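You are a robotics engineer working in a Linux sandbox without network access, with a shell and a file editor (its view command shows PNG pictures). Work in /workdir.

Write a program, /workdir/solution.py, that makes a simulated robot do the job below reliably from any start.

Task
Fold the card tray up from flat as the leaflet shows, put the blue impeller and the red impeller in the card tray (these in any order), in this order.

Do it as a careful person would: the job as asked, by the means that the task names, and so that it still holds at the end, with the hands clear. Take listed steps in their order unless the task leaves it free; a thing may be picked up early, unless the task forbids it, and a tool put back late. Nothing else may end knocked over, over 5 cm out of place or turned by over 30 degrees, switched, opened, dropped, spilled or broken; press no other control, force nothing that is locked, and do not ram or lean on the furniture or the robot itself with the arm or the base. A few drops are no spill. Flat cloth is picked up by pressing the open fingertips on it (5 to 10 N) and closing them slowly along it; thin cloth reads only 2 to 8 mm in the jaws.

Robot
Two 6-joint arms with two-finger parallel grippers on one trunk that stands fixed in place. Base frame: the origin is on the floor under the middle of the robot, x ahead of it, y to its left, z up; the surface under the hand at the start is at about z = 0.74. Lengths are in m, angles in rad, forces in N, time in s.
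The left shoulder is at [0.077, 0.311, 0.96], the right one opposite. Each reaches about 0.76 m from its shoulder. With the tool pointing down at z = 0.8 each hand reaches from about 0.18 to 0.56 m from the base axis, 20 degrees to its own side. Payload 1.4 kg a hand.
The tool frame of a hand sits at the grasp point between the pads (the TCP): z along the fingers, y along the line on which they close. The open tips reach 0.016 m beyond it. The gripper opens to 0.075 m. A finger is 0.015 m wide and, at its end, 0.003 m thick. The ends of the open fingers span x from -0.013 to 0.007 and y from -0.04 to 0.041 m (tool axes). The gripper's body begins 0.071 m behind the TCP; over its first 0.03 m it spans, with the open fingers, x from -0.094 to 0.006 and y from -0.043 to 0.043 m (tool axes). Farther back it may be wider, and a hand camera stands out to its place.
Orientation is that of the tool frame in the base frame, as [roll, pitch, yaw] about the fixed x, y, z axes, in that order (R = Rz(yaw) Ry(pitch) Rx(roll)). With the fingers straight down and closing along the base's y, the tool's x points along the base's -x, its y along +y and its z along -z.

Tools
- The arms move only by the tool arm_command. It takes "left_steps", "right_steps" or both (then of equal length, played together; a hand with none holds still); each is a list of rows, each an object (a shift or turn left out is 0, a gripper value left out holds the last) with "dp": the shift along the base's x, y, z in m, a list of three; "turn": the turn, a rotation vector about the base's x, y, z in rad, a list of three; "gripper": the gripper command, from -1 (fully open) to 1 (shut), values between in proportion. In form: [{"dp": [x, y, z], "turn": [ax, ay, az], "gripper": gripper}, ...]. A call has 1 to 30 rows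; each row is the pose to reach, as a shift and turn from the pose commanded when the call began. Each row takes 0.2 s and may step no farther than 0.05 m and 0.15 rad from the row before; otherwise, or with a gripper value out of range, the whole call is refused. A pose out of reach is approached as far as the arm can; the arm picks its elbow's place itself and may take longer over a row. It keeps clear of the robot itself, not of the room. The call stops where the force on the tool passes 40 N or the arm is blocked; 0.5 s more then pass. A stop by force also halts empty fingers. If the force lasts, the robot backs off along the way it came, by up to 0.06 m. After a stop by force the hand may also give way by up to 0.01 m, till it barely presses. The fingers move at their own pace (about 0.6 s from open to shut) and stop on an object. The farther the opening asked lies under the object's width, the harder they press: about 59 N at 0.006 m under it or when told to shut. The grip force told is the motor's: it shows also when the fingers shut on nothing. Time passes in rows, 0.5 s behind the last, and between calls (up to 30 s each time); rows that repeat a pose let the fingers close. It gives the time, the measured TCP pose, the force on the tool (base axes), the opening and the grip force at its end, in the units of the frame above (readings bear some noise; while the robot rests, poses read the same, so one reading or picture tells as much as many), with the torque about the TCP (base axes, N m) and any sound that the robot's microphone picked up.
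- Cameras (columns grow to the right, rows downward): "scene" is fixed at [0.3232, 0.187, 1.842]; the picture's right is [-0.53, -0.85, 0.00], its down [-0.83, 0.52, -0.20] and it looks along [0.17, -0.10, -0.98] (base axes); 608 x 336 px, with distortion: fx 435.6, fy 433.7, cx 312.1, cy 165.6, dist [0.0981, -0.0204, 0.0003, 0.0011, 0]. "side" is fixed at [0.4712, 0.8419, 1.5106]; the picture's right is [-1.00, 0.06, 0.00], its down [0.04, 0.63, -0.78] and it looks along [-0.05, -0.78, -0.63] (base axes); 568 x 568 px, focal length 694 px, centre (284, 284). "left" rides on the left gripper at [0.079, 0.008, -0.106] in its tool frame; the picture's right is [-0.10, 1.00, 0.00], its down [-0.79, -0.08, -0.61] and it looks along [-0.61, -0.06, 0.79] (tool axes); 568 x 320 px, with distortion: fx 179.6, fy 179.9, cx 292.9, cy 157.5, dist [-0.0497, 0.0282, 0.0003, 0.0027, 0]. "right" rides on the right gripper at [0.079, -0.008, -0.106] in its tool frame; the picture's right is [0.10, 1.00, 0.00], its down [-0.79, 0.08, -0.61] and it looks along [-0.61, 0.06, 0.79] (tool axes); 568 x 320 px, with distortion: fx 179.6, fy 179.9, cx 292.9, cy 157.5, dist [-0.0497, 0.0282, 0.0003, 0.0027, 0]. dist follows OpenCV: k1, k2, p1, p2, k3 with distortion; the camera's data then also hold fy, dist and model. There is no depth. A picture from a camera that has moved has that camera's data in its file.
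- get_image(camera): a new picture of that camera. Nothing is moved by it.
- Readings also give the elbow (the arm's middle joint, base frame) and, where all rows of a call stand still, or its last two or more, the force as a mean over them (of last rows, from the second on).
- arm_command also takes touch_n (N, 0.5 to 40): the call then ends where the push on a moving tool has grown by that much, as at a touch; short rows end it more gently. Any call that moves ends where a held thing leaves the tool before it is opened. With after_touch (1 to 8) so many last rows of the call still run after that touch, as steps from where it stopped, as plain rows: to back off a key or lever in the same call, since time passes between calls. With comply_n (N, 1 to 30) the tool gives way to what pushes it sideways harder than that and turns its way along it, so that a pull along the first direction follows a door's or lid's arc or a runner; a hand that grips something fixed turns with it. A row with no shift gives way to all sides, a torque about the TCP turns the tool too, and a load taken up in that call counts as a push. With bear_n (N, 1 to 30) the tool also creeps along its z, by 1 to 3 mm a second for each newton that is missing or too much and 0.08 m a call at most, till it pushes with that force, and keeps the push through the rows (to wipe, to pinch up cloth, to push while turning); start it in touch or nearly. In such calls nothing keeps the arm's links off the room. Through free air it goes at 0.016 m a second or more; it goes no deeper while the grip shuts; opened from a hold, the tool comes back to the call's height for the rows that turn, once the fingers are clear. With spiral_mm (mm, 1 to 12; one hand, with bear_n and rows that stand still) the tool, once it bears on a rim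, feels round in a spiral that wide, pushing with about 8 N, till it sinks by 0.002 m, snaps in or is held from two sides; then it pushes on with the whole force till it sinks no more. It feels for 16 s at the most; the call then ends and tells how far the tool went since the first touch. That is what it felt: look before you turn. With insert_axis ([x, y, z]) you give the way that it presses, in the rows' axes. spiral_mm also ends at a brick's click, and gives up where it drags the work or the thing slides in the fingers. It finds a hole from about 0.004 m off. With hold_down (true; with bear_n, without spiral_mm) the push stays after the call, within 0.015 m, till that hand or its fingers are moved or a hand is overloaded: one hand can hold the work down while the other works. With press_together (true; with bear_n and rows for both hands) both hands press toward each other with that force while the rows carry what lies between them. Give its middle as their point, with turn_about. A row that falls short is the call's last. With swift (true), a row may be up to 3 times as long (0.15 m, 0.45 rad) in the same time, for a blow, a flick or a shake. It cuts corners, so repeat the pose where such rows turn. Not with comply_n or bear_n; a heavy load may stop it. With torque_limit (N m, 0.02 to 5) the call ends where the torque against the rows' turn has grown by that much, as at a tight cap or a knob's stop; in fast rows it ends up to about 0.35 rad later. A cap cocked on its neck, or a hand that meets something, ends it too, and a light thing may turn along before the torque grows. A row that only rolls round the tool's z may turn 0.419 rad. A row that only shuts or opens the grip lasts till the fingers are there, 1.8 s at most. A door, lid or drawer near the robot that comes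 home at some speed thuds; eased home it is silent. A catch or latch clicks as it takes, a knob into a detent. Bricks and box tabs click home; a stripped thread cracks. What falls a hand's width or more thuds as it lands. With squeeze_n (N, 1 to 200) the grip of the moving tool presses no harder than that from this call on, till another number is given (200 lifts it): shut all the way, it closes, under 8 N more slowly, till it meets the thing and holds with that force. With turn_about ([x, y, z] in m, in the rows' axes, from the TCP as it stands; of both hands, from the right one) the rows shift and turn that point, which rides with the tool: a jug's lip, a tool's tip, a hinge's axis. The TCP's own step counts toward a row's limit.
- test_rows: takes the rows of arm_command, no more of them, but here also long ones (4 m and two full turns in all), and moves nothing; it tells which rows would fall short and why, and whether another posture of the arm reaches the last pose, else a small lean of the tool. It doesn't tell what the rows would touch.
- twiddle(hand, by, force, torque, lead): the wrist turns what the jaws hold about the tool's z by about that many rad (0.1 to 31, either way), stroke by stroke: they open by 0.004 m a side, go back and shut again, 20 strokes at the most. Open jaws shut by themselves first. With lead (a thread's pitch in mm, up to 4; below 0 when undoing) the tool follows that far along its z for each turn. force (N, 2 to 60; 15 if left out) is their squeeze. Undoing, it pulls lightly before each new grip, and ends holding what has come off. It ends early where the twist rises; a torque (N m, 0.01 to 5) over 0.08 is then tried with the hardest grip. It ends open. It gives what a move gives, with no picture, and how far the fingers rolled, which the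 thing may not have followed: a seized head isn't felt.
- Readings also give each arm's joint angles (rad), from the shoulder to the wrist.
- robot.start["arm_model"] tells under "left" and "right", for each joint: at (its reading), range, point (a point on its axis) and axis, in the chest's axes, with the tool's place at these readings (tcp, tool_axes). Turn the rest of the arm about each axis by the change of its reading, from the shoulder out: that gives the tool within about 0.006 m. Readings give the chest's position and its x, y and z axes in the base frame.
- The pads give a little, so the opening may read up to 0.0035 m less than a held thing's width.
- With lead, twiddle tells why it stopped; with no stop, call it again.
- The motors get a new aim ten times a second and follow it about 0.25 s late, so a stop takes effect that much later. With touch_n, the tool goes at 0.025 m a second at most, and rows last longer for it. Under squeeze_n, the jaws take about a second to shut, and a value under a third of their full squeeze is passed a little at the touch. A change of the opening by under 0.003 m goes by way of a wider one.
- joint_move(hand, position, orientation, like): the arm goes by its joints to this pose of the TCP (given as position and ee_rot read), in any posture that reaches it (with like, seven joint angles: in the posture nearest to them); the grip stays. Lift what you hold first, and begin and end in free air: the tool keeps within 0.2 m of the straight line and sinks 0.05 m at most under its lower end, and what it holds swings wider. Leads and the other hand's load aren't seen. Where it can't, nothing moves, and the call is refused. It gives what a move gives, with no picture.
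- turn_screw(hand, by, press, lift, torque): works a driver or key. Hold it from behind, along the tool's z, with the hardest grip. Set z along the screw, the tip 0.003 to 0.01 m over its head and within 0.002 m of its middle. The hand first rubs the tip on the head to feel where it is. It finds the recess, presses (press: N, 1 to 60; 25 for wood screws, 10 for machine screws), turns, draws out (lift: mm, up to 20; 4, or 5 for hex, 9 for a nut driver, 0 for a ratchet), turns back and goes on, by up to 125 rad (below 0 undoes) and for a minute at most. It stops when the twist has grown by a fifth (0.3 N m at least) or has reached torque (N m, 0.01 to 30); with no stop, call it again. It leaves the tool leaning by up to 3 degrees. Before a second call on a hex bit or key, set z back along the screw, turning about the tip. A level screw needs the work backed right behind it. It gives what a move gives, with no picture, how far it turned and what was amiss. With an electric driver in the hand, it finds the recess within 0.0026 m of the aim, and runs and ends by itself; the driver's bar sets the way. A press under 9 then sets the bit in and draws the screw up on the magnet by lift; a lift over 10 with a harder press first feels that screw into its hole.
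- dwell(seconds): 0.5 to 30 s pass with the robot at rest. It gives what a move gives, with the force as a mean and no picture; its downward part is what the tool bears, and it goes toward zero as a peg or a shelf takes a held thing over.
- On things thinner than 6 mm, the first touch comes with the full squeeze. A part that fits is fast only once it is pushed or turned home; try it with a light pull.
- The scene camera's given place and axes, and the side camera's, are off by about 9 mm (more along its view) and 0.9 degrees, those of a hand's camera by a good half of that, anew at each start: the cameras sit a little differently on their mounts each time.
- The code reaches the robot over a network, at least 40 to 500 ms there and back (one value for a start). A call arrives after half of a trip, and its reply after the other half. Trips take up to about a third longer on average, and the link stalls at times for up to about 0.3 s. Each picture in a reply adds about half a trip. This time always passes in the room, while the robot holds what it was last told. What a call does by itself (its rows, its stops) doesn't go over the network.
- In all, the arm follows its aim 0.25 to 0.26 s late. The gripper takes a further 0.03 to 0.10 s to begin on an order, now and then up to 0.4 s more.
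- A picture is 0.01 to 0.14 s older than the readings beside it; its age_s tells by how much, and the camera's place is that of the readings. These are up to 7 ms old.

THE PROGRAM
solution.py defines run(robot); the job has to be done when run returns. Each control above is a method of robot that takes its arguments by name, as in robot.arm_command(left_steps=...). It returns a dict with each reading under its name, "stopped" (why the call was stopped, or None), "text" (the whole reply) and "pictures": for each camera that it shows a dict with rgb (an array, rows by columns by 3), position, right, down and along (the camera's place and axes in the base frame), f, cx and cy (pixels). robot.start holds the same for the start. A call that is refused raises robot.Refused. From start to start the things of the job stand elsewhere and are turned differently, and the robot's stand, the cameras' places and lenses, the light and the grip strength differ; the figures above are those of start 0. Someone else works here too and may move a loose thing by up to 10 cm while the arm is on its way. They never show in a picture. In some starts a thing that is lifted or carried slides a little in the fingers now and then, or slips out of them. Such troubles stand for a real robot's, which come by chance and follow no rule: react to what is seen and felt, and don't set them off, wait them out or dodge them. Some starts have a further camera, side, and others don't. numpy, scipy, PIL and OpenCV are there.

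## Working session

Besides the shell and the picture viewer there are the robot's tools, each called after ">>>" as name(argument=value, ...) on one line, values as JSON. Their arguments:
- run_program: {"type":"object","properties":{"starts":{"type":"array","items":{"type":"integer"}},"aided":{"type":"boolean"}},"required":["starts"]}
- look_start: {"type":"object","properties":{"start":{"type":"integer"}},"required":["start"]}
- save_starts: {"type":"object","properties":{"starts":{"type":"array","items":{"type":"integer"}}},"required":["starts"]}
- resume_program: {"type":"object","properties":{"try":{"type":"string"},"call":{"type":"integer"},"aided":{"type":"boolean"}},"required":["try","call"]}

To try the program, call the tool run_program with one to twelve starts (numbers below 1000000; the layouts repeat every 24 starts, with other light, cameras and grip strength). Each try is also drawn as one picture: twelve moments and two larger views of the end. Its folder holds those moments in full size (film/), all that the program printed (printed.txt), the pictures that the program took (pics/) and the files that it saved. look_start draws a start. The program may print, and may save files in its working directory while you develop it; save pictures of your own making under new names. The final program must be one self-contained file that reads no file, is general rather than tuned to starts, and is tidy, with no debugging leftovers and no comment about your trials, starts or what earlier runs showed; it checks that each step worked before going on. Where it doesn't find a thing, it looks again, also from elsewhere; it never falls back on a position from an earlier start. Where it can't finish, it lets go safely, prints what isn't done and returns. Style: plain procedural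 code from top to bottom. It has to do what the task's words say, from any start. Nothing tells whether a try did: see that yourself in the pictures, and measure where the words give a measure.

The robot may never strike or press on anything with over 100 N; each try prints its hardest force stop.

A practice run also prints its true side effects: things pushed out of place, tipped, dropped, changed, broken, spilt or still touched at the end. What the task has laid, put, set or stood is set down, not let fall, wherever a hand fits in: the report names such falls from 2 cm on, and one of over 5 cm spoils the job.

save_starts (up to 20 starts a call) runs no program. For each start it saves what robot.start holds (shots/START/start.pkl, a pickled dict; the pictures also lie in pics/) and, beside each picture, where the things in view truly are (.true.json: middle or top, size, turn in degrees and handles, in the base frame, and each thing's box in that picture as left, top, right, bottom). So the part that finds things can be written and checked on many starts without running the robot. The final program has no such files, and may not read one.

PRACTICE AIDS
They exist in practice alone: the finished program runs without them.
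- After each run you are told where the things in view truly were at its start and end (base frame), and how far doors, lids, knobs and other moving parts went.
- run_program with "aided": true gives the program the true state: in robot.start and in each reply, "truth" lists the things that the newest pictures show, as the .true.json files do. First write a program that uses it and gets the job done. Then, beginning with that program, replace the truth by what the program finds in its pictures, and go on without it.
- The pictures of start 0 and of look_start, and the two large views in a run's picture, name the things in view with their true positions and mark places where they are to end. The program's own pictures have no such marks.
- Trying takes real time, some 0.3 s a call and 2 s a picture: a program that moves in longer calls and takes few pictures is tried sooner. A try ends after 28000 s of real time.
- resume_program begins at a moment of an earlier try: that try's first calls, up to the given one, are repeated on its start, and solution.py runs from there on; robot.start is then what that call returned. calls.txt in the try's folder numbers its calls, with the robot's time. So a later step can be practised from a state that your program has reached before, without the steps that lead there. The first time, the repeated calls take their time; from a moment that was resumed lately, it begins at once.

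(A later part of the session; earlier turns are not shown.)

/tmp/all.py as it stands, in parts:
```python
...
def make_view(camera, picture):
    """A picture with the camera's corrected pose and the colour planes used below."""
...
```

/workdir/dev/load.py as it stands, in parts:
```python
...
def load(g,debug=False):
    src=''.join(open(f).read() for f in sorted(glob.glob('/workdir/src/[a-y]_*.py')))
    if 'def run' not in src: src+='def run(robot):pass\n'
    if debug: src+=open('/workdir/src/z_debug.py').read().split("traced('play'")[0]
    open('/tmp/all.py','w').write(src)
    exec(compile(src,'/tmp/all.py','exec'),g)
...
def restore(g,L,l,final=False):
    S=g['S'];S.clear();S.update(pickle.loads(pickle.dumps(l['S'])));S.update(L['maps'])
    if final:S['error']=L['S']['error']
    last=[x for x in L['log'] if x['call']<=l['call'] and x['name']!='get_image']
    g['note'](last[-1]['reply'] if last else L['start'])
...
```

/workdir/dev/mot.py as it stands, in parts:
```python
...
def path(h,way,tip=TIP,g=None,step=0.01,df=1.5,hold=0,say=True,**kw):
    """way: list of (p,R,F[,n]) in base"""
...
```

```bash
cd /workdir; cat src/g_plan.py src/h_job.py
```

```text
# ---------------------------------------------------------------- choosing where and how to work
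# A task is a stance with its way points. The merit of a tray pose for a task is the least room
# that the hand keeps from its limits and from other things; an impeller in the way caps it.

AMPLE, CAPPED = 0.02, 0.003
POSES = box_points(np.arange(0.29, 0.60, 0.015), np.arange(-0.26, 0.27, 0.02), np.radians(np.arange(20, 150, 7)))
END_HAND = {0: 'left', 2: 'right'}
FAR_WALL, NEAR_WALL = 3, 1


def on_table(poses, side, points):
    """Points in a side's frame, for each of these tray poses in the base frame."""
    spin = rot(2, poses[:, 2] + side * np.pi / 2)
    return points @ np.swapaxes(spin, 1, 2) + np.c_[poses[:, :2], np.full(len(poses), TABLE)][:, None], spin


def impeller_distance(colour, points):
    offset = points - S['impeller'][colour]
    across = np.hypot(offset[..., 0], offset[..., 1])
    return np.minimum(np.maximum(across - 0.028, offset[..., 2] - 0.028), np.maximum(across - 0.006, offset[..., 2] - 0.047))


def task_poses(task, poses):
    stance, keys = task
    p, spin = on_table(poses, stance.side, np.array([tool_place(k) for k in keys]))
    return p, spin[:, None] @ np.array([k['R'] for k in keys]), np.array([k['gap'] for k in keys])


def outline_at(poses):
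    """The tray's cut edges and the corners of its floor, for each of these poses."""
    points = rim_points(np.r_[0, 0, 0, S['tray'][3:]])[RIM_CUT | (RIM_PANEL == 2)][::4] - TABLE * UP
    return on_table(poses, 0, points)[0]


def capped(room, points, radii=0):
    for colour in S['impeller']:
        near = (impeller_distance(colour, points) - radii).reshape(len(room), -1).min(1) < 0.012
        room = np.where(near, np.minimum(room, CAPPED + 0.05 * (room - CAPPED)), room)
    return np.minimum(room, AMPLE)


def task_merit(task, poses):
    p, R, gap = task_poses(task, poses)
    room = free_room(task[0].hand, p, R, gap).min(1)
    pressing = [k['p'] for k in task[1] if k['force'][2] < -8]
    if pressing:
        room = np.minimum(room, map_value(S['inside'], on_table(poses, task[0].side, np.array(pressing))[0]).min(1) - 0.012)
    return capped(room, *hand_balls(p, R, gap))


def card_merit(poses):
    points = outline_at(poses)
    room = np.minimum(np.minimum(leaflet_distance(points), map_value(S['clutter'], points)), points[..., 0] - 0.165).min(1)
    return capped(np.minimum(room - 0.008, map_value(S['inside'], poses) - 0.055), points)


def way_between(start, goal):
    return np.linspace(start, goal, 9)[1:]


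def best_pose(start, grip, needs):
    """The pose to which the grip can slide the tray that best suits the needs, and its merit.

    Each need is a list of tasks of which one has to be possible."""
    poses = np.r_[[start], POSES[(np.linalg.norm(POSES[:, :2] - start[:2], axis=1) < 0.25) & (abs(POSES[:, 2] - start[2]) < 1.2)]]
    merit = card_merit(poses)
    merit[0] = max(merit[0], 0.008)
    for tasks in [[grip]] + needs:
        keep = (merit > max(-0.004, np.percentile(merit, 40) - 0.012)) | (np.arange(len(merit)) == 0)
        poses = poses[keep]
        merit = np.minimum(merit[keep], np.max([task_merit(task, poses) for task in tasks], 0))
    effort = np.linalg.norm((poses - start) * [1, 1, 0.15], axis=1)
    score = merit - 0.025 * effort - 0.002 * (effort > 0)
    best = np.argsort(-score)[:120]
    ways = way_between(start, poses[best]).reshape(-1, 3)
    allowance = max(0, -card_merit(start[None])[0])
    on_way = np.minimum(card_merit(ways) + allowance + 0.004, task_merit(grip, ways)).reshape(8, -1).min(0)
    score = score[best] - np.where(effort[best] > 0, np.maximum(merit[best] - np.where(on_way > 0.008, AMPLE, on_way), 0), 0)
    return poses[best[score.argmax()]], score.max()


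def wall_stances(side, places=(0,), pitches=(15, 27)):
    return [Stance(hand, side, face, pitch, t) for hand in HANDS for face in (1, -1) for pitch in pitches for t in places]


def prising_keys(stance, top):
    return [nip_path(stance, 0)[0][-1], prise_path(stance, HALF_WIDTH, 60, top)[0][-1]]


def raising_task(stance, top=35):
    return stance, [hover(stance, 80)] + prising_keys(stance, top)


def gripping_task(stance, angle):
    straddle, close, _ = pinch_path(stance, angle)
    return stance, [hover(stance, 80), straddle[0], straddle[1], close[-1], wall_key(stance, 80)]


def wall_needs(side):
    stances = wall_stances(side, (0, 45, -45))
    return [[raising_task(stance) for stance in stances], [gripping_task(stance, 30) for stance in stances]]


def creasing_task(stance, peak):
    return stance, [wall_key(stance, angle) for angle in (80, 105, (105 + peak) / 2, peak)] + [hover(stance, 80)]


def clamp_stance(end, wall):
    """The hand of that end on one of the side walls."""
    return Stance(END_HAND[end], end, 0, 30, 1 if wall == end + 1 else -1)


def clamp_place(end):
    return 56 if ('end', end) in S['done'] else 66


def clamping_task(end, wall):
    stance, n = clamp_stance(end, wall), clamp_place(end)
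    return stance, [clamp_key(stance, n, press=16), clamp_key(stance, n, 70, 45), clamp_key(stance, n, 70, 45, above=55),
                    clamp_key(stance, n, 85, OPEN, above=72)]


def ear_tasks(end, wall):
    tasks = []
    for stance in (clamp_stance(end, wall)._replace(pitch=pitch) for pitch in (28, 18)):
        push, squeeze, leave = ear_path(stance, EAR_ANGLE, -20 if wall == FAR_WALL else 0)
        tasks.append((stance, [hover(stance, 120), push[0], push[1], push[8], push[-1], squeeze[-1], leave[-2], leave[-1]]))
    return tasks


def flap_tasks(end):
    tasks = []
    for stance in (Stance(END_HAND[end], end, face, pitch, 0) for face in (1, -1) for pitch in (15, 25, 5)):
        under, roll, (lean, lift, *_) = scoop_path(stance)[0], roll_path(stance, False), tuck_path(stance)
        tasks.append((stance, [hover(stance, 170), *under, roll[0], roll[1], roll[5], lean[-1], lift[-1]]))
    return tasks


def seat_tasks(end):
    return [(stance, seat_path(stance, 18)[0][::4]) for stance in (Stance(END_HAND[end], end, 0, pitch, 0) for pitch in (10, 25))]


def held_needs(end, wall):
    """What is still to be done at one end while that wall is held from the other, and the hold that follows."""
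    needs = [] if ('ear', end, wall) in S['done'] else [ear_tasks(end, wall)]
    if wall == FAR_WALL:
        return needs + [[clamping_task(2 - end, NEAR_WALL)]]
    if end == 2 and needs:
        return needs + [[clamping_task(2, FAR_WALL)]]
    return needs + [flap_tasks(end), seat_tasks(end)] + ([[clamping_task(0, NEAR_WALL)]] if end == 0 else [])


def best_task(tasks, pitch=15):
    """The task that suits the tray where it lies, and its merit; the first ones and short flights are preferred."""
    merits, scores = [task_merit(task, S['tray'][None, :3])[0] for task in tasks], []
    for number, (task, merit) in enumerate(zip(tasks, merits)):
        p, R, _ = task_poses(task, S['tray'][None, :3])
        travel = abs(solve(task[0].hand, p[0, 0], R[0, 0])[0] - S['now'][task[0].hand]).max()
        scores.append(min(merit, 0.012) - 0.002 * min(travel, 1) - 0.00003 * (abs(task[0].t) + abs(task[0].pitch - pitch)) - 1e-5 * number)
    return tasks[np.argmax(scores)], merits[np.argmax(scores)]


# ---------------------------------------------------------------- the steps

def side_frame(side, pose=None):
    return (S['tray'] if pose is None else pose)[:3] + [0, 0, side * np.pi / 2]


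def crease_angle(index):
    return np.degrees(S['tray'][index])


def move(stance, keys, **options):
    play(stance.hand, placed(side_frame(stance.side), keys), **options)


def fly_to(stance, k):
    k = placed(side_frame(stance.side), [k])[0]
    fly(stance.hand, tool_place(k), k['R'], k['gap'])


def look_from(stance, k, changed=()):
    """Go to a way point above the work and measure the tray, unless that has just been done from there."""
    if S['holder'] is None or S['holder'].hand == stance.hand:
        park(OTHER[stance.hand])
    goal = placed(side_frame(stance.side), [k])[0]
    p, R = true_pose(stance.hand, S['aim'][stance.hand])
    there = np.linalg.norm(p - tool_place(goal)) < 0.04 and np.linalg.norm(turn_between(R, goal['R'])) < 0.25
    if not there:
        fly_to(stance, k)
    if changed or not there:
        locate(stance.hand, changed)


def unmoved(pose):
    return np.linalg.norm((S['tray'][:3] - pose) * [1, 1, 0.15]) < 0.025


def slide(stance, grip, goal):
    """Slide the tray, held in this grip, to the goal."""
    if abs(goal - S['tray'][:3]).max() > 1e-3:
        play(stance.hand, [placed(side_frame(stance.side, pose), [grip])[0] for pose in way_between(S['tray'][:3], goal)])
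        S['tray'][:3] = goal


def check_gap(hand, least, most, what):
    if not least <= finger_gap(hand) * 1000 <= most:
        raise Trouble(f'the {hand} hand does not hold {what}')


def prise(stance, angle):
    """Bend up a panel that lies too flat to be gripped. Gives the angle at which it will come to rest."""
    hand, frame = stance.hand, side_frame(stance.side)
    top = max(top for top in (35, 40, 45) if top == 35 or task_merit((stance, prising_keys(stance, top)), S['tray'][None, :3]) > 0)
    press, nip = nip_path(stance, angle)
    move(stance, press[:1], step=0.03)
    move(stance, press[1:])
    move(stance, nip, squeeze_n=9)
    span = finger_gap(hand) * 1000
    p, R = tool_now(hand)
    n, _, height = (p + R @ pad(stance.face, span) / 1000 - [frame[0], frame[1], TABLE]) @ rot(2, frame[2]) * 1000
    S['height error'][hand] = np.clip(height - 3 - 7 * sind(stance.pitch), -6, 6) / 1000
    lift, leave = prise_path(stance, n, span, top)
    move(stance, lift)
    move(stance, leave, step=0.02, squeeze_n=200)
    return np.interp(angle + top + 3, (38, 52, 78), (14, 23, 37))


def pinch(stance, angle):
    straddle, close, depth = pinch_path(stance, angle)
    move(stance, straddle[:1], step=0.03)
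    move(stance, straddle[1:])
    move(stance, close)
    check_gap(stance.hand, 1, 4.5, 'the wall')
    return depth


def let_wall_go(stance, angle, depth):
    move(stance, [wall_key(stance, angle, depth), wall_key(stance, angle, depth, 50, rows=2)])
    move(stance, [wall_key(stance, angle, depth, 50, above=48), hover(stance, 80)], step=0.03)


def raising_tasks(side, top=35):
    return [raising_task(stance, top) for stance in wall_stances(side, (0, 45, -45), (15, 21, 27))]


def raise_wall(side):
    """Bring a side wall up so far that it can be gripped well."""
    pitch, pose = (15, 27, 21)[S['tried']['up', side] // 2 % 3], S['tray'][:3].copy()
    task, merit = best_task(raising_tasks(side, 45), pitch)
    if merit < 0.001:
        task, merit = best_task(raising_tasks(side), pitch)
    if merit < -0.004:
        raise Trouble('no hand reaches the wall')
    if make_way([task], [pose]):
        return False
    stance = task[0]
    look_from(stance, hover(stance, 80))
    if crease_angle(WALL[side]) < 28 and unmoved(pose):
        S['tray'][WALL[side]] = np.radians(prise(stance, max(crease_angle(WALL[side]), 0)))
        move(stance, [hover(stance, 80)], step=0.03)
        locate(stance.hand, [(WALL[side], np.arange(0, 56, 4))])
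    return crease_angle(WALL[side]) >= 28


def crease_wall(side, peak, least, then):
    """Bend a wall past upright so that it springs back no farther than wanted; slide the tray to suit what comes then."""
    pose, plans = S['tray'][:3].copy(), []
    tasks = [gripping_task(stance, crease_angle(WALL[side])) for stance in wall_stances(side, (0, 45, -45))]
    merits = np.array([task_merit(task, pose[None])[0] - 0.00004 * abs(task[0].t) for task in tasks])
    for number in np.argsort(-merits):
        stance = tasks[number][0]
        if merits[number] > -0.004 and sum(plan[1][0][:3] == stance[:3] for plan in plans) < 1:
            goal, merit = best_pose(pose, (stance, [wall_key(stance, 80)]), [[creasing_task(stance, peak)]])
            plans.append((min(merit, merits[number] + 0.004), tasks[number], goal))
    if not plans:
        raise Trouble('no hand reaches the wall')
    _, task, goal = max(plans, key=lambda plan: plan[0])
    stance, grip = task[0], wall_key(task[0], 80)
    while peak > 90 and task_merit(creasing_task(stance, peak), goal[None])[0] < -0.004:
        peak -= 4
    after = best_pose(goal, (stance, [grip, hover(stance, 80)]), then)[0]
    if make_way([task], [pose]) or make_way([(stance, [grip])], np.r_[way_between(pose, goal), way_between(goal, after)]) \
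            or make_way([creasing_task(stance, peak)], [goal]):
        return False
    look_from(stance, hover(stance, 80))
    if not unmoved(pose):
        return False
    depth = pinch(stance, crease_angle(WALL[side]))
    move(stance, [wall_key(stance, 80, depth)])
    slide(stance, wall_key(stance, 80, depth), goal)
    rest = np.interp(peak, (80, 128, 134, 140, 155), (38, 72, 78, 83, 91))
    if peak > 90:
        move(stance, [wall_key(stance, angle, depth, press=6) for angle in (90, peak - 15, peak)])
        wait(4)
    grip = wall_key(stance, max(rest + 2, 70), depth)
    move(stance, [grip])
    check_gap(stance.hand, 1, 4.5, 'the wall')
    slide(stance, grip, after)
    let_wall_go(stance, max(rest + 2, 70), depth)
    S['tray'][WALL[side]] = np.radians(rest)
    ears = [EAR[(side - 1, 1)], EAR[((side + 1) % 4, -1)]]
    locate(stance.hand, [(WALL[side], np.arange(30, 111, 4))] + [(ear, np.arange(-40, 11, 5)) for ear in ears])
    return crease_angle(WALL[side]) >= least


def release():
    """The hand that holds the tray lets it go."""
    if S['holder']:
        stance, S['holder'] = S['holder'], None
        n, wall = clamp_place(stance.side), WALL[(stance.side + stance.t) % 4]
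        angle = np.clip(S['rest'] + 4, 78, END_ANGLE)
        move(stance, [clamp_key(stance, n, angle, rows=4), clamp_key(stance, n, angle, 36, rows=3)])
        move(stance, [clamp_key(stance, n, angle, 36, above=62)], step=0.025)
        S['tray'][wall] = np.radians(S['rest'])


def clamp(end, wall, needs):
    """Grip a wall from one end of the tray, and slide the tray to a pose that suits the needs."""
    release()
    task, n, pose = clamping_task(end, wall), clamp_place(end), S['tray'][:3].copy()
    stance = task[0]
    goal, _ = best_pose(pose, (stance, task[1][:1]), needs)
    if make_way([task], np.r_[[pose], way_between(pose, goal)]) or \
            make_way([max(tasks, key=lambda task: task_merit(task, goal[None])[0]) for tasks in needs], [goal]):
        return False
    look_from(stance, task[1][-1], [(WALL[wall], np.arange(50, 101, 4))])
    if not unmoved(pose):
        return False
    S['rest'] = np.clip(crease_angle(WALL[wall]), 60, 100)
    move(stance, [clamp_key(stance, n, S['rest'], 42, above=45)], step=0.03)
    move(stance, [clamp_key(stance, n, S['rest'], 42), clamp_key(stance, n, S['rest'], rows=4)], step=0.02)
    check_gap(stance.hand, 1, 4.5, 'the wall')
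    S['holder'] = stance
    slide(stance, clamp_key(stance, n, max(S['rest'], 78)), goal)
    return True


def hold_for(end, wall, angle):
    """Have the other end's hand hold the tray down by a wall, at that angle and in a pose that suits the work at this end."""
    task, pose = clamping_task(2 - end, wall), S['tray'][None, :3]
    stance, n = task[0], clamp_place(2 - end)
    if not (S['holder'] == stance and 0.001 < finger_gap(stance.hand) < 0.0045):
        if task_merit(task, pose)[0] < -0.004:
            grips = itertools.product((0, 2), (NEAR_WALL, FAR_WALL))
            clamp(*max(grips, key=lambda grip: task_merit(clamping_task(*grip), pose)[0]), [[task]])
            return False
        if not clamp(2 - end, wall, held_needs(end, wall)):
            return False
        move(stance, [clamp_key(stance, n, 80, press=6)])
    move(stance, [clamp_key(stance, n, angle, press=15)])
    S['tray'][WALL[wall]] = np.radians(angle)
    return True


def fold_ear(end, wall):
    if not hold_for(end, wall, EAR_ANGLE):
        return False
    stance = best_task(ear_tasks(end, wall), 28)[0][0]
    ear = EAR[end, stance.t]
    look_from(stance, hover(stance, 120, 0))
    push, squeeze, leave = ear_path(stance, np.clip(crease_angle(WALL[wall]), 75, 95), crease_angle(ear))
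    move(stance, push[:1], step=0.03)
    move(stance, push[1:], step=0.015)
    move(stance, squeeze)
    move(stance, leave[:-1])
    move(stance, [leave[-1], hover(stance, 120, 0)], step=0.025)
    S['tray'][ear] = np.radians(82)
    locate(stance.hand, [(ear, np.arange(-30, 101, 5))])
    return crease_angle(ear) > 72


def scoop(stance):
    """Swing up a flat end flap; the holding hand tips the tray so that a finger gets under it."""
    under, swing = scoop_path(stance)
    holder, end = S['holder'], stance.side
    grip = clamp_key(holder, clamp_place(holder.side), 84)
    move(stance, under[:1], step=0.03)
    move(holder, [grip, tipped(grip, OUTER_CREASE if ('end', holder.side) in S['done'] else FLAP_END, 52)], step=0.006)
    move(stance, under[1:])
    move(holder, [{**grip, 'rows': 4}, clamp_key(holder, clamp_place(holder.side), press=15)], step=0.006)
    move(stance, swing)
    S['tray'][OUTER[end]] = np.radians(38)
    locate(stance.hand, [(OUTER[end], np.arange(0, 61, 5))])


def seat(end):
    """Press on top of a rolled end till both tabs have clicked."""
    stance = best_task(seat_tasks(end))[0][0]
    fly_to(stance, seat_path(stance, 0)[0][0])
    for t, force in ((0, 12), (30, 16), (-30, 16)):
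        for keys in seat_path(stance._replace(t=t), force):
            move(stance, keys)
        if S['clicks'] >= 2:
            break


def roll_end(end):
    """Fold an end flap up, over the ears and down inside, till its tabs click into the floor."""
    if not hold_for(end, NEAR_WALL, END_ANGLE):
        return False
    stance = best_task(flap_tasks(end))[0][0]
    hand, flap = stance.hand, [OUTER[end], TOP[end], INNER[end]]
    look_from(stance, hover(stance, 170))
    if crease_angle(OUTER[end]) < 80:
        curled = crease_angle(TOP[end]) + crease_angle(INNER[end]) > 60
        if not curled and crease_angle(OUTER[end]) < 25:
            scoop(stance)
            if crease_angle(OUTER[end]) < 25:
                return False
        roll, (lean, lift, ease, sink, leave) = roll_path(stance, curled), tuck_path(stance)
        move(stance, roll[:1], step=0.025)
        move(stance, roll[1:])
        S['tray'][flap], S['clicks'] = np.radians([50, 54, 60]), 0
        move(stance, lean)
        move(stance, lift)
        for _ in range(2):
            if S['clicks'] < 2:
                move(stance, ease)
                move(stance, sink)
        move(stance, leave[:1])
        move(stance, leave[1:] + [hover(stance, 150)], step=0.025)
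        locate(hand, [(flap, FLAP_SHAPES)])
        if crease_angle(OUTER[end]) < 80:
            return False
    if S['clicks'] < 2:
        seat(end)
    return S['clicks'] >= 2 or S['tried']['end', end] > 2
```

```bash
cd /workdir; cat src/i_impeller.py src/y_run.py src/z_debug.py
```

```text
def stem_grip(hand, places, pitches):
    """The heading and pitch at which the hand best holds an impeller at all of these places, and the merit of that."""
    heading = np.degrees(np.arctan2(*(np.mean(places, 0) - SHOULDER[hand][:2])[::-1]))
    grips = [(heading + off, pitch) for pitch in pitches for off in (0, 25, -25, 55, -55)]
    merits = []
    for heading, pitch in grips:
        task = (Stance(hand, 0, 0, pitch, 0), [stem_key(heading, pitch, gap=40), stem_key(heading, pitch, 75)])
        merits.append(free_room(hand, *task_poses(task, np.c_[places, np.zeros(len(places))])).min())
    number = np.argmax(np.minimum(merits, 0.01) - 0.00002 * np.arange(len(grips)))
    return grips[number], merits[number]


def search_impeller(colour):
    """Look for an impeller with the fixed cameras, the arms out of the way, and then with the hands' cameras."""
    for hand in HANDS:
        park(hand)
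    for camera in S['fixed']:
        found = find_impeller(look(camera), colour, S['tray'], 0.7)
        if found:
            S['impeller'][colour] = found[0]
            return
    for hand in HANDS:
        for p, R in viewpoints(hand, np.r_[0.45, SHOULDER[hand][1] * 0.8, TABLE], 4):
            fly(hand, p, R, OPEN / 1000)
            found = find_impeller(look(hand), colour, S['tray'], 0.7)
            if found:
                S['impeller'][colour] = found[0]
                return
        park(hand)
    raise Trouble(f'the {colour} impeller is not to be seen')


def pick(hand, colour, heading, pitch):
    """Lift an impeller by its stem; False if it does not stand where it was last seen."""
    park(OTHER[hand])
    place = S['impeller'][colour]
    above = placed(np.r_[place[:2], 0], [stem_key(heading, pitch, 70, OPEN)])[0]
    fly(hand, tool_place(above) - 0.025 * rot(2, np.radians(heading))[:, 0], above['R'], OPEN / 1000)
    found = find_impeller(look(hand), colour, place, 0.15)
    if not found:
        del S['impeller'][colour]
        return False
    S['impeller'][colour] = found[0]
    if np.linalg.norm(found[0] - place) > 0.03:
        return False
    frame = np.r_[found[0][:2], 0]
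    play(hand, placed(frame, [stem_key(heading, pitch, 30, 44)]), step=0.025)
    play(hand, placed(frame, [stem_key(heading, pitch, 0, 44, 3), stem_key(heading, pitch, 0, 24), stem_key(heading, pitch, rows=4)]))
    check_gap(hand, 6, 14, f'the {colour} impeller')
    play(hand, placed(frame, [stem_key(heading, pitch, 10, rows=2), stem_key(heading, pitch, 72)]), step=0.02)
    check_gap(hand, 6, 14, f'the {colour} impeller')
    return True


def set_down(hand, colour, heading, pitch, place, height):
    frame = np.r_[place, 0]
    play(hand, placed(frame, [stem_key(heading, pitch, 72)]), step=0.03)
    check_gap(hand, 6, 14, f'the {colour} impeller')
    play(hand, placed(frame, [stem_key(heading, pitch, height + 14), stem_key(heading, pitch, height - 2, rows=4)]), step=0.02)
    play(hand, placed(frame, [stem_key(heading, pitch, height - 2, 32, 3), stem_key(heading, pitch, 75, 32)]), step=0.02)
    S['impeller'][colour] = np.r_[place, TABLE]


def set_aside(colour, avoid):
    """Stand an impeller on a free spot in easy reach, clear of these points and of the middle of the work."""
    release()
    place = S['impeller'][colour]
    spots = box_points(np.arange(0.26, 0.66, 0.02), np.arange(-0.5, 0.51, 0.02), [TABLE])
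    others = [p for name, p in S['impeller'].items() if name != colour]
    avoid = np.concatenate([avoid[:, :2], rim_points(S['tray'])[:, :2], np.reshape(others, (-1, 3))[:, :2]])
    clear = np.linalg.norm(spots[:, None, :2] - avoid, axis=-1).min(1)
    room = np.min([map_value(S['inside'], spots) - 0.045, map_value(S['clutter'], spots) - 0.06,
                   leaflet_distance(spots) - 0.06, clear - 0.05], 0)
    score = np.minimum(room, 0.012) * 6 + np.minimum(clear, 0.14) - 0.15 * np.linalg.norm(spots - place, axis=1)
    best = None
    for hand in HANDS:
        far = np.linalg.norm(spots[:, :2] - SHOULDER[hand][:2], axis=1)
        for number in np.argsort(-np.where((far > 0.22) & (far < 0.5) & (room > 0), score, -1))[:10]:
            grip, merit = stem_grip(hand, [place[:2], spots[number, :2]], (15, 30, 45, 54, 62))
            if room[number] > 0 and (best is None or score[number] + 10 * min(merit, 0.003) > best[0]):
                best = (score[number] + 10 * min(merit, 0.003), hand, grip, spots[number, :2])
    if best is None:
        raise Trouble(f'no free spot for the {colour} impeller')
    _, hand, grip, spot = best
    if pick(hand, colour, *grip):
        set_down(hand, colour, *grip, spot, 0)


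def make_way(tasks, poses):
    """Set aside an impeller that is in the way of the tray at these poses or of the tasks; True if there was one."""
    poses = np.array(poses)
    points = [outline_at(poses).reshape(-1, 3)]
    radii = [np.zeros(len(points[0]))]
    for task in tasks:
        middles, radius = hand_balls(*task_poses(task, poses))
        points.append(middles.reshape(-1, 3))
        radii.append(np.broadcast_to(radius, middles.shape[:-1]).ravel())
    points, radii = np.concatenate(points), np.concatenate(radii)
    for colour in list(S['impeller']):
        if (impeller_distance(colour, points) - radii).min() < 0.008:
            set_aside(colour, points[points[:, 2] - radii < TABLE + 0.06])
            return True
    return False


def in_tray(colour):
    n, t, _ = (S['impeller'][colour] - [*S['tray'][:2], 0]) @ rot(2, S['tray'][2]) * 1000
    return abs(n) < 68 and abs(t) < 38


def put_in(colour):
    """Stand an impeller in the half of the tray that is nearer to it, or in the one that is still free."""
    release()
    if colour not in S['impeller']:
        search_impeller(colour)
    place, axis = S['impeller'][colour], rot(2, S['tray'][2])[:2, 0]
    taken = [S['impeller'][name] for name in S['impeller'] if name != colour and in_tray(name)]
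    half = -np.sign((taken[0][:2] - S['tray'][:2]) @ axis) if taken else np.sign((place[:2] - S['tray'][:2]) @ axis)
    spot = S['tray'][:2] + 0.036 * half * axis
    if not in_tray(colour):
        options = {hand: stem_grip(hand, [place[:2], spot], (15, 24, 32)) for hand in HANDS}
        hand = max(HANDS, key=lambda hand: options[hand][1])
        grip, merit = options[hand]
        if merit < -0.002:
            set_aside(colour, np.zeros((0, 3)))
            return False
        if not pick(hand, colour, *grip):
            return False
        locate()
        set_down(hand, colour, *grip, S['tray'][:2] + 0.036 * half * rot(2, S['tray'][2])[:2, 0], 3)
    for hand in HANDS:
        park(hand)
    del S['impeller'][colour]
    locate()
    return colour in S['impeller'] and in_tray(colour)


def begin(robot):
    S.clear()
    S.update(robot=robot, sent={}, aim={}, lead={}, strain={}, force={}, gap={}, mount={}, impeller={}, clicks=0,
             holder=None, done=set(), tried=collections.Counter(),
             fixed=[camera for camera in ('scene', 'side') if camera in robot.start['pictures']],
             error={'left': np.zeros(16), 'right': np.zeros(16), 'scene': np.zeros(6), 'side': np.zeros(6)},
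             tray=np.zeros(15), leaflet=np.array([2.0, 0, np.pi]), clutter=np.ones(MAP_POINTS.shape[:2]))
    S['height error'] = {'left': 0.0, 'right': 0.0}
    note(robot.start)
    S['sent'], S['adrift'] = dict(S['now']), set(HANDS)
    for hand in HANDS:
        start_afresh(hand)
        (p, R), (place, axes) = read_pose(hand, robot.start), picture_pose(robot.start['pictures'][hand])
        S['mount'][hand], S['gap'][hand] = ((place - p) @ R, R.T @ axes), OPEN / 1000


def let_go():
    """Open both hands where they are and lift them clear."""
    S['holder'] = None
    for hand in HANDS:
        start_afresh(hand)
        p, R = true_pose(hand, S['now'][hand])
        if p[2] < TABLE + 0.13:
            gap = min(finger_gap(hand) + 0.025, OPEN / 1000)
            rows = [S['now'][hand]] * 3 + [raised(hand, S['now'][hand], height, 0) for height in np.arange(0.015, TABLE + 0.15 - p[2], 0.015)]
            try:
                send(hand, with_lead(hand, rows), [gap] * len(rows), squeeze_n=200)
            except Trouble:
                pass


def persist(name, step, *details):
    """Repeat a step till it reports success."""
    troubles = 0
    while name not in S['done']:
        S['tried'][name] += 1
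        if S['tried'][name] > 12 or troubles > 4:
            raise Trouble(f'{step.__name__} did not work')
        try:
            if step(*details):
                S['done'].add(name)
        except Trouble as trouble:
            print(f'{step.__name__}: {trouble}')
            troubles += 1
            let_go()
            for hand in HANDS:
                park(hand)
            locate()


def fold_walls():
    """The far wall comes first; where it is out of reach, the card is first pulled closer by its near wall."""
    far, near = (min(best_task(tasks)[1] for tasks in wall_needs(side)) for side in (FAR_WALL, NEAR_WALL))
    if ('up', FAR_WALL) not in S['done'] and far < min(0.002, near):
        persist(('up', NEAR_WALL), raise_wall, NEAR_WALL)
        persist('fetch', crease_wall, NEAR_WALL, 80, 27, wall_needs(FAR_WALL))
    persist(('up', FAR_WALL), raise_wall, FAR_WALL)
    persist(('wall', FAR_WALL), crease_wall, FAR_WALL, 150, 80, wall_needs(NEAR_WALL))
    persist(('up', NEAR_WALL), raise_wall, NEAR_WALL)
    persist(('wall', NEAR_WALL), crease_wall, NEAR_WALL, 130, 62, [[clamping_task(0, FAR_WALL)]] + held_needs(2, FAR_WALL))


def work():
    fold_walls()
    for end in (2, 0):
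        for wall in (FAR_WALL, NEAR_WALL):
            persist(('ear', end, wall), fold_ear, end, wall)
    for end in (0, 2):
        persist(('end', end), roll_end, end)
    for colour in COLOURS:
        persist(colour, put_in, colour)


def run(robot):
    begin(robot)
    try:
        calibrate()
        work()
    except Trouble as trouble:
        print('Not done:', trouble)
        let_go()
    for hand in HANDS:
        park(hand)


# ================================================================ development only
import pickle, time, traceback
np.set_printoptions(precision=3, suppress=True, linewidth=220)
LOG = []
TRACE = open('trace.txt', 'w')
SHORT = {'front wall': 'F', 'back wall': 'B', 'left front ear': 'lf', 'left back ear': 'lb', 'right front ear': 'rf', 'right back ear': 'rb', 'left outer wall': 'Lo', 'left wall top': 'Lt', 'left inner wall': 'Li', 'right outer wall': 'Ro', 'right wall top': 'Rt', 'right inner wall': 'Ri'}


def truth_state(things, near):
    d = {x['name']: x for x in things or []}
    if 'card tray' not in d:
        return None
    c = d['card tray']
    a = np.radians(c['yaw'])
    if 'card tray right outer wall' in d and 'card tray left outer wall' in d:
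        v = np.array(d['card tray right outer wall']['pivot']) - d['card tray left outer wall']['pivot']
        a = np.arctan2(v[1], v[0])
    a = near + (a - near + np.pi / 2) % np.pi - np.pi / 2
    x = np.r_[c['centre'][:2], a, np.full(12, np.nan)]
    for name, t in d.items():
        if 'now' not in t:
            continue
        u, v, _ = (np.array(t['centre'] if 'ear' not in name else t['pivot']) - c['centre']) @ rot(2, a)
        end = 0 if u > 0 else 2
        if 'ear' in name: i = EAR[(end, int(np.sign(u * v)))]
        elif 'outer' in name: i = OUTER[end]
        elif 'top' in name: i = TOP[end]
        elif 'inner' in name: i = INNER[end]
        else: i = WALL[1 if ((np.array(t['pivot']) - c['centre']) @ rot(2, a))[1] > 0 else 3]
        x[i] = np.radians(t['now'])
    return x


def tray_text(x):
    if x is None:
        return ''
    a = ['%d' % round(v) if np.isfinite(v) else '?' for v in np.degrees(x[3:])]
    return '@%.0f,%.0f,%.1f W %s/%s E0 %s/%s E2 %s/%s F0 %s/%s/%s F2 %s/%s/%s' % (x[0] * 1000, x[1] * 1000, np.degrees(x[2]), *a[:6], a[6], a[8], a[10], a[7], a[9], a[11])


def snapshot():
    return pickle.loads(pickle.dumps({k: tuple(v) if k == 'holder' and v else v for k, v in S.items() if k not in ('robot', 'reply', 'clutter', 'inside')}))


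class Recorder:
    def __init__(self, robot):
        self.robot, self.start, self.Refused, self.calls, self.truth, self.clock = robot, robot.start, robot.Refused, 0, robot.start.get('truth'), robot.start['clock']

    def __getattr__(self, name):
        def call(**kw):
            r = getattr(self.robot, name)(**kw)
            self.calls += 1
            self.clock = r.get('clock', self.clock)
            self.truth = (self.truth or []) + (r.get('truth') or []) if name == 'get_image' else r.get('truth')
            LOG.append({'call': self.calls, 'name': name, 'reply': r, 'S': snapshot(), 'kw': kw, 'cpu': time.process_time(), 'wall': time.time()})
            extra = [l for l in r['text'].split('\n') if not l.startswith(('left_', 'right_', 'chest', 'clock', 'right joints', 'left joints', 'truth', 'stops so far', 'picture'))]
            if extra and name != 'get_image':
                print('   **', str(extra)[:230], file=TRACE)
            return r
        return call


def true_tray():
    return truth_state(S['robot'].truth, S['tray'][2])


def traced(name, after=None):
    inner = globals()[name]

    def outer(*args, **kw):
        result = inner(*args, **kw)
        after(result, *args, **kw)
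        return result
    globals()[name] = outer


def say(*words):
    print('#%d t%.0f' % (S['robot'].calls, S['robot'].clock), *words, flush=True, file=TRACE)


def played(_, hand, keys, *a, **kw):
    import inspect
    k = keys[-1]
    p, R = tool_now(hand)
    back = rot(2, -S['tray'][2])
    J, w = jacobian(hand, S['now'][hand], k['tip']), 1 / (STICTION * STIFFNESS)
    F = np.linalg.lstsq(J.T * w[:, None], STIFFNESS * (S['sent'][hand] - S['now'][hand] - S['lead'][hand]) * w, rcond=None)[0]
    f = inspect.stack()[2]
    say(hand[0], f.function, 'to', np.round(back @ (k['p'] - [*S['tray'][:2], TABLE]) * 1000).astype(int), 'err', np.round(back @ (p + R @ k['tip'] - k['p']) * 1000).astype(int),
        'F', np.round(back @ F).astype(int), 'gap %.1f/%.0f' % (finger_gap(hand) * 1000, S['reply'][hand + '_finger_force']), tray_text(true_tray()))


traced('play', played)
traced('sight_blank', lambda r, hand, view: say('sight', hand, r is not None))
traced('fit_arms', lambda r, *a: say('arms', tray_text(S['tray']), 'true', tray_text(true_tray())[:18], '\n   ', np.round(S['error']['left'] / ARM_ERROR, 1), '\n   ', np.round(S['error']['right'] / ARM_ERROR, 1)))
traced('survey', lambda r, *a: say('survey', S['leaflet'], S['impeller'], S['error']['scene'], S['error']['side']))
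MARKS, LOOKS, RESUME = [], [], None
USE_TRUTH = True
real_track = track_tray


def track_tray(views, changed):
    guess, t0 = S['tray'].copy(), time.process_time()
    truth = true_tray()
    if truth is None or not USE_TRUTH:
        tray = real_track(views, changed)
    else:
        tray = np.where(np.isnan(truth), guess, truth)
        tray[:3] += S['offset']
        near, _, _, quality = fit_outline(views[:1], tray, spread_of(0.004, 0.02), (6, 4, 3, 3))
        tray = near if quality > 0.4 else tray
    LOOKS.append({'call': S['robot'].calls, 'count': len(views), 'guess': guess, 'changed': changed, 'truth': truth, 'tray': tray})
    say('LOOK', tray_text(tray), '| true', tray_text(truth))
    return tray


def calibrated(*a):
    truth = true_tray()
    S['offset'] = np.zeros(3) if truth is None else S['tray'][:3] - truth[:3]


traced('calibrate', calibrated)
traced('best_pose', lambda r, start, grip, needs: say('best_pose', grip[0], np.round(r[0] * [1000, 1000, 57.3]), round(r[1] * 1000)))
traced('fly', lambda r, hand, *a: say('fly', hand, tray_text(true_tray())))
traced('find_impeller', lambda r, view, colour, *a: r and r[1] < 0.75 and say('impeller', colour, r))
traced('set_down', lambda r, *a: say('set down', a))
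plain_persist = persist


def persist(name, step, *details):
    def marked(*a):
        MARKS.append((S['robot'].calls, name, snapshot()))
        say('==== STEP', name)
        try:
            ok = step(*a)
        except Trouble as t:
            say('TROUBLE', t, [f.name for f in traceback.extract_tb(t.__traceback__)][1:])
            raise
        say('==== ->', ok)
        return ok
    marked.__name__ = step.__name__
    if name not in S['done']:
        plain_persist(name, marked, *details)
        if name == STOP_AFTER:
            raise Trouble('stop')


STOP_AFTER = None
plain_begin, plain_calibrate = begin, calibrate


def begin(robot):
    if RESUME is None:
        return plain_begin(robot)
    import base64, zlib
    S.clear()
    S.update(pickle.loads(zlib.decompress(base64.b64decode(RESUME))), robot=robot)
    robot.calls = S.pop('calls')
    S['holder'] = S['holder'] and Stance(*S['holder'])
    note({**S.pop('last reply'), **robot.start})


def calibrate():
    if RESUME is None:
        plain_calibrate()


plain_run = run


def run(robot):
    t0 = time.time()
    try:
        plain_run(Recorder(robot))
    except Exception:
        traceback.print_exc()
    finally:
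        print('t %.0f' % S['robot'].clock, len(S['done']), {k: v for k, v in S['tried'].items() if v > 1})
        say('end; wall %.0f s, cpu %.0f s' % (time.time() - t0, time.process_time()), time.strftime('%H:%M:%S'))
        pickle.dump({'log': LOG, 'start': robot.start, 'maps': {k: S.get(k) for k in ('clutter', 'inside')}, 'S': snapshot(), 'marks': MARKS, 'looks': LOOKS}, open('log.pkl', 'wb'))
```

```bash
cd /workdir; cat dev/x5.py; cat dev/build.py dev/load.py; cat dev/steps.sh dev/tr.sh dev/fl.sh; cat dev/pics.py; ls dev; ls runs
```

```text
def each(stance, keys, **o):
    for k in keys:
        move(stance, [k], **o)
def roll_end(end):
    while not hold_for(end, NEAR_WALL, END_ANGLE):
        pass
    stance = best_task(flap_tasks(end))[0][0]
    hand = stance.hand
    look_from(stance, hover(stance, 170))
    under, bend, swing = scoop_path(stance)
    holder = S['holder']
    grip = clamp_key(holder, clamp_place(holder.side), 84)
    move(stance, under[:1], step=0.03)
    move(holder, [grip, tipped(grip, OUTER_CREASE if ('end', holder.side) in S['done'] else FLAP_END, 52)], step=0.006)
    move(stance, under[1:])
    move(holder, [{**grip, 'rows': 4}, clamp_key(holder, clamp_place(holder.side), press=15)], step=0.006)
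    move(stance, swing[:-1] + [flap_key(stance, 195, 112, -1), flap_key(stance, 214, 112, 1)])
    K = lambda *a, **k: flap_key(stance, *a, **k)
    S['clicks'] = 0
    move(stance, [K(210, 58, 1), K(172, 66, 1, (-0.8, 0)), K(135, 86, 1, (-1.6, 0.4)), K(100, 93, 1, (-2, 0))])
    move(stance, [K(78, 87, 1, (-3, -1.2)), K(63, 71, 1, (-1.2, -2.8))])
    move(stance, [K(58, 52, 1, (-1.2, -2), -14, rows=3), K(60, 37, 1, (-2, -1.8), -5, 50, 3)])
    each(stance, [K(67, 27, 1, (-1, -1), 6, 48, 3), K(75, 22, 1, (0, 0), 15, 40, 3), K(80, 22, 1, (0, 0), 15, 30, 3)])
    each(stance, [{**K(86, 23, 1, roll=10, gap=18, rows=4), 'gap': 0}, {**K(89.5, 24, 1, roll=0, gap=9, rows=4), 'gap': 0}])
    for _ in range(2):
        each(stance, [K(76, 24, 1, (0, 0), -4, 24, 3), K(76, 18, 1, (-1, -2), -6, 22, 2)])
        each(stance, [K(83, 15, 1, (0, -3), -3, 15, 3), {**K(89.5, 15, 1, (0, -3), roll=0, gap=9, rows=4), 'gap': 0}])
        if S['clicks'] >= 2:
            break
    move(stance, [K(79, 16, 1, roll=0, gap=30, rows=3)])
    move(stance, [K(79, 85, 1, roll=0, gap=30), hover(stance, 150)], step=0.025)
    locate(hand)
    if crease_angle(OUTER[end]) < 80:
        return False
    if S['clicks'] < 2:
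        seat(end)
    return True
def work():
    for end in (0, 2):
        if not roll_end(end):
            raise Trouble('x')
        S['done'].add(('end', end))
    for colour in COLOURS:
        S['tried'][colour] = 8
        persist(colour, put_in, colour)
"""build.py [NAME=value ...] [resume RUN CALL]"""
import sys,glob,pickle,zlib,base64
src=''.join(open(f).read() for f in sorted(glob.glob('/workdir/src/[a-z]_*.py')))
a=sys.argv[1:]
if 'resume' in a:
    i=a.index('resume');run,call=a[i+1],int(a[i+2]);a=a[:i]+a[i+3:]
    d=glob.glob(f'/workdir/runs/{run}*');assert len(d)==1,d
    L=pickle.load(open(d[0]+'/log.pkl','rb'))
    m=[m for m in L['marks'] if m[0]==call][0]
    last=[x for x in L['log'] if x['call']<=call and x['name']!='get_image']
    rep={k:v for k,v in (last[-1]['reply'] if last else L['start']).items() if k not in('pictures','truth')}
    S={**m[2],**L['maps'],'calls':call,'last reply':rep}
    src+='\nRESUME = %r\n'%base64.b64encode(zlib.compress(pickle.dumps(S)))
    print(d[0],m[1])
src+='\n'+'\n'.join(open(x).read() if x.endswith('.py') else x for x in a)+'\n'
open('/workdir/solution.py','w').write(src)
compile(src,'s','exec')
import sys,glob,pickle,time,json;sys.path.insert(0,'/workdir/dev')
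import numpy as np,cv2
from mock import *
np.set_printoptions(precision=3,suppress=True,linewidth=220)
def load(g,debug=False):
    src=''.join(open(f).read() for f in sorted(glob.glob('/workdir/src/[a-y]_*.py')))
    if 'def run' not in src: src+='def run(robot):pass\n'
    if debug: src+=open('/workdir/src/z_debug.py').read().split("traced('play'")[0]
    open('/tmp/all.py','w').write(src)
    exec(compile(src,'/tmp/all.py','exec'),g)
def runlog(n): return pickle.load(open(glob.glob(f'/workdir/runs/{int(n):03d}_*')[0]+'/log.pkl','rb'))
def logs(pattern): return [(d.split('/')[-1],pickle.load(open(d+'/log.pkl','rb'))) for d in sorted(glob.glob(f'/workdir/runs/{pattern}*'))]
def restore(g,L,l,final=False):
    S=g['S'];S.clear();S.update(pickle.loads(pickle.dumps(l['S'])));S.update(L['maps'])
    if final:S['error']=L['S']['error']
    last=[x for x in L['log'] if x['call']<=l['call'] and x['name']!='get_image']
    g['note'](last[-1]['reply'] if last else L['start'])
def draw(g,v,tray,col=(0,255,0),im=None,k=1):
    if im is None: im=cv2.resize(v['rgb'][...,::-1],None,fx=k,fy=k,interpolation=cv2.INTER_CUBIC)
    i,flat,out,bare=g['contour'](v,tray);px=g['project'](v,g['rim_points'](tray,flat,g['RIM_PANEL'][i]));ok=g['sample'](v['free'],px)>0.5
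    for p,b in zip(px[ok],bare[ok]):cv2.circle(im,tuple(int(x) for x in (p+0.5)*k),1 if b else 0,col,-1)
    return im
def sheet(T,cols,name='/workdir/v/a.png'):
    h=max(t.shape[0] for t in T);w=max(t.shape[1] for t in T);T=[cv2.copyMakeBorder(t,0,h-t.shape[0],0,w-t.shape[1],0) for t in T]
    while len(T)%cols:T.append(T[0]*0)
    cv2.imwrite(name,np.vstack([np.hstack(T[i:i+cols]) for i in range(0,len(T),cols)]))
for d in /workdir/runs/$1*; do echo -n "$(basename $d): "; grep "STEP\|TROUBLE" $d/trace.txt | sed "s/ t[0-9]* ==== STEP//; s/ t[0-9]* TROUBLE.*/!/; s/[(),' ]//g; s/^#\([0-9]*\)/\1:/" | tr '\n' ' '; echo; done
# tr.sh RUN from to  : trace lines with calls in range
awk -v a=$2 -v b=$3 '/^#/{n=substr($1,2)+0} n>=a && n<=b' /workdir/runs/$1*/trace.txt | grep -v "^    \[\|sight\| impeller " | sed 's/ F0 0\/0\/0//g; s/ F2 0\/0\/0//g; s/ E0 0\/0//g; s/ E2 0\/0//g; s/\[ */[/g; s/  */ /g; s/move to //' | cut -c1-${4:-170}
bash /workdir/dev/tr.sh $1 $2 $3 220 | grep -v "fly\|best_pose" | sed 's/ |.*//; s/@[0-9,.-]* //g; s/ E[02] [0-9?]*.[0-9?]*//g; s/ F2 -\?[0-3].[0-3].[0-3]$//g; s/ F0 90.[78].\/9. F2/ F2/; s/ W [0-9?]*.[0-9?]*//; s/ t[0-9]* / /' | cut -c1-130
"""pics.py RUN first last [camera] [scale] [cols]: crop of pictures around the tray"""
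from load import *
load(globals())
run,a,b=sys.argv[1],int(sys.argv[2]),int(sys.argv[3]);cams=sys.argv[4].split(',');k=float(sys.argv[5]);cols=int(sys.argv[6])
focus=[float(x) for x in sys.argv[7].split(',')] if len(sys.argv)>7 else None
L=logs(run)[0][1];T=[]
for l in L['log']:
    if l['name']=='get_image' and a<=l['call']<=b and l['kw']['camera'] in cams:
        restore(globals(),L,l);c=l['kw']['camera'];v=make_view(c,l['reply']['pictures'][c]);im=v['rgb'][...,::-1]
        if c not in HANDS:
            n,t,r=focus or (0,0,240)
            u=project(v,np.r_[S['tray'][:2],TABLE+0.03]+rot(2,S['tray'][2])@[n/1000,t/1000,0]);w=r/1000*v['f'][0]/np.linalg.norm(v['p']-np.r_[S['tray'][:2],TABLE])
            im=cv2.getRectSubPix(np.ascontiguousarray(im),(int(2*w),int(1.5*w)),tuple(map(float,u)))
        im=cv2.resize(im,None,fx=k,fy=k,interpolation=cv2.INTER_CUBIC);cv2.putText(im,str(l['call']),(3,14),0,0.5,(0,0,255),1);T.append(im)
sheet(T,cols);print(len(T),T[0].shape)
an1.py
an2.py
base.py
build.py
cal1.py
cal2.py
e1.py
e10.py
e11.py
e12.py
e13.py
e14.py
e15.py
e2.py
e3.py
e4.py
e5.py
e6.py
e7.py
e8.py
e9.py
fl.sh
fr.py
fr2.py
job_cal.py
job_drag.py
k0.py
kin.py
load.py
mk.py
mock.py
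mot.py
p1.py
pics.py
plan_all.sh
rect.py
sk.py
steps.sh
t_fing.py
t_fing2.py
t_grip.py
t_map.py
t_plan.py
t_views.py
topdown.py
tr.sh
vis0.py
x1.py
x2.py
x3.py
x4.py
x5.py
003_start0
004_start16
005_start16
006_start16
007_start16
008_start3
009_start3
010_start16
011_start16
012_start16
013_start16
014_start16
015_start16
016_start16
017_start16
018_start16
019_start16
020_start16
021_start16
022_start16
023_start16
024_start16
025_start16
026_start16
027_start16
028_start16
029_start16
030_start16
031_start16
032_start16
033_start16
034_start16
035_start0
035_start1
035_start16
035_start9
036_start15
036_start16
037_start12
037_start16
037_start3
037_start5
038_start10
038_start17
038_start3
039_start17
039_start3
039_start8
040_start10
040_start16
040_start3
040_start5
041_start3
042_start10
042_start16
042_start5
043_start16
044_start16
045_start16
046_start16
047_start16
```

```bash
cd /workdir; cat > dev/looks.py <<'E'
"""cache the looks of runs: views + guess + truth"""
from load import *
load(globals(),True)
import os
os.makedirs('/workdir/cache',exist_ok=True)
for pat in sys.argv[1:]:
  for d in sorted(glob.glob(f'/workdir/runs/{pat}*')):
    name=d.split('/')[-1]
    if not os.path.exists(d+'/log.pkl'): continue
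    L=pickle.load(open(d+'/log.pkl','rb'));out=[]
    byc={l['call']:l for l in L['log']}
    for k in L['looks']:
        if k['truth'] is None: continue
        views=[];cams=[]
        for c in range(k['call']-k['count']+1,k['call']+1):
            l=byc[c];restore(globals(),L,l);cam=l['kw']['camera'];v=make_view(cam,l['reply']['pictures'][cam])
            views.append({x:(v[x].astype(np.uint8) if x=='free' else v[x]) for x in v if x not in('log','tan')});cams.append(cam)
        out.append({**k,'views':views,'cams':cams,'offset':l['S'].get('offset'),'done':l['S']['done']})
    pickle.dump(out,open(f'/workdir/cache/{name}.pkl','wb'));print(name,len(out))
E
cd dev; python3 looks.py 039 040 041 042 044 045 046 047 2>&1 | tail -20; du -sh ../cache; df -h /workdir | tail -1; du -sh ../runs
```

```text
039_start17 16
039_start3 16
039_start8 16
040_start10 32
040_start16 0
040_start3 25
040_start5 0
041_start3 2
042_start10 50
042_start16 63
042_start5 36
044_start16 7
045_start16 5
046_start16 2
047_start16 11
652M	../cache
/dev/vda        252G  4.0G   78G   5% /
1.9G	../runs
```

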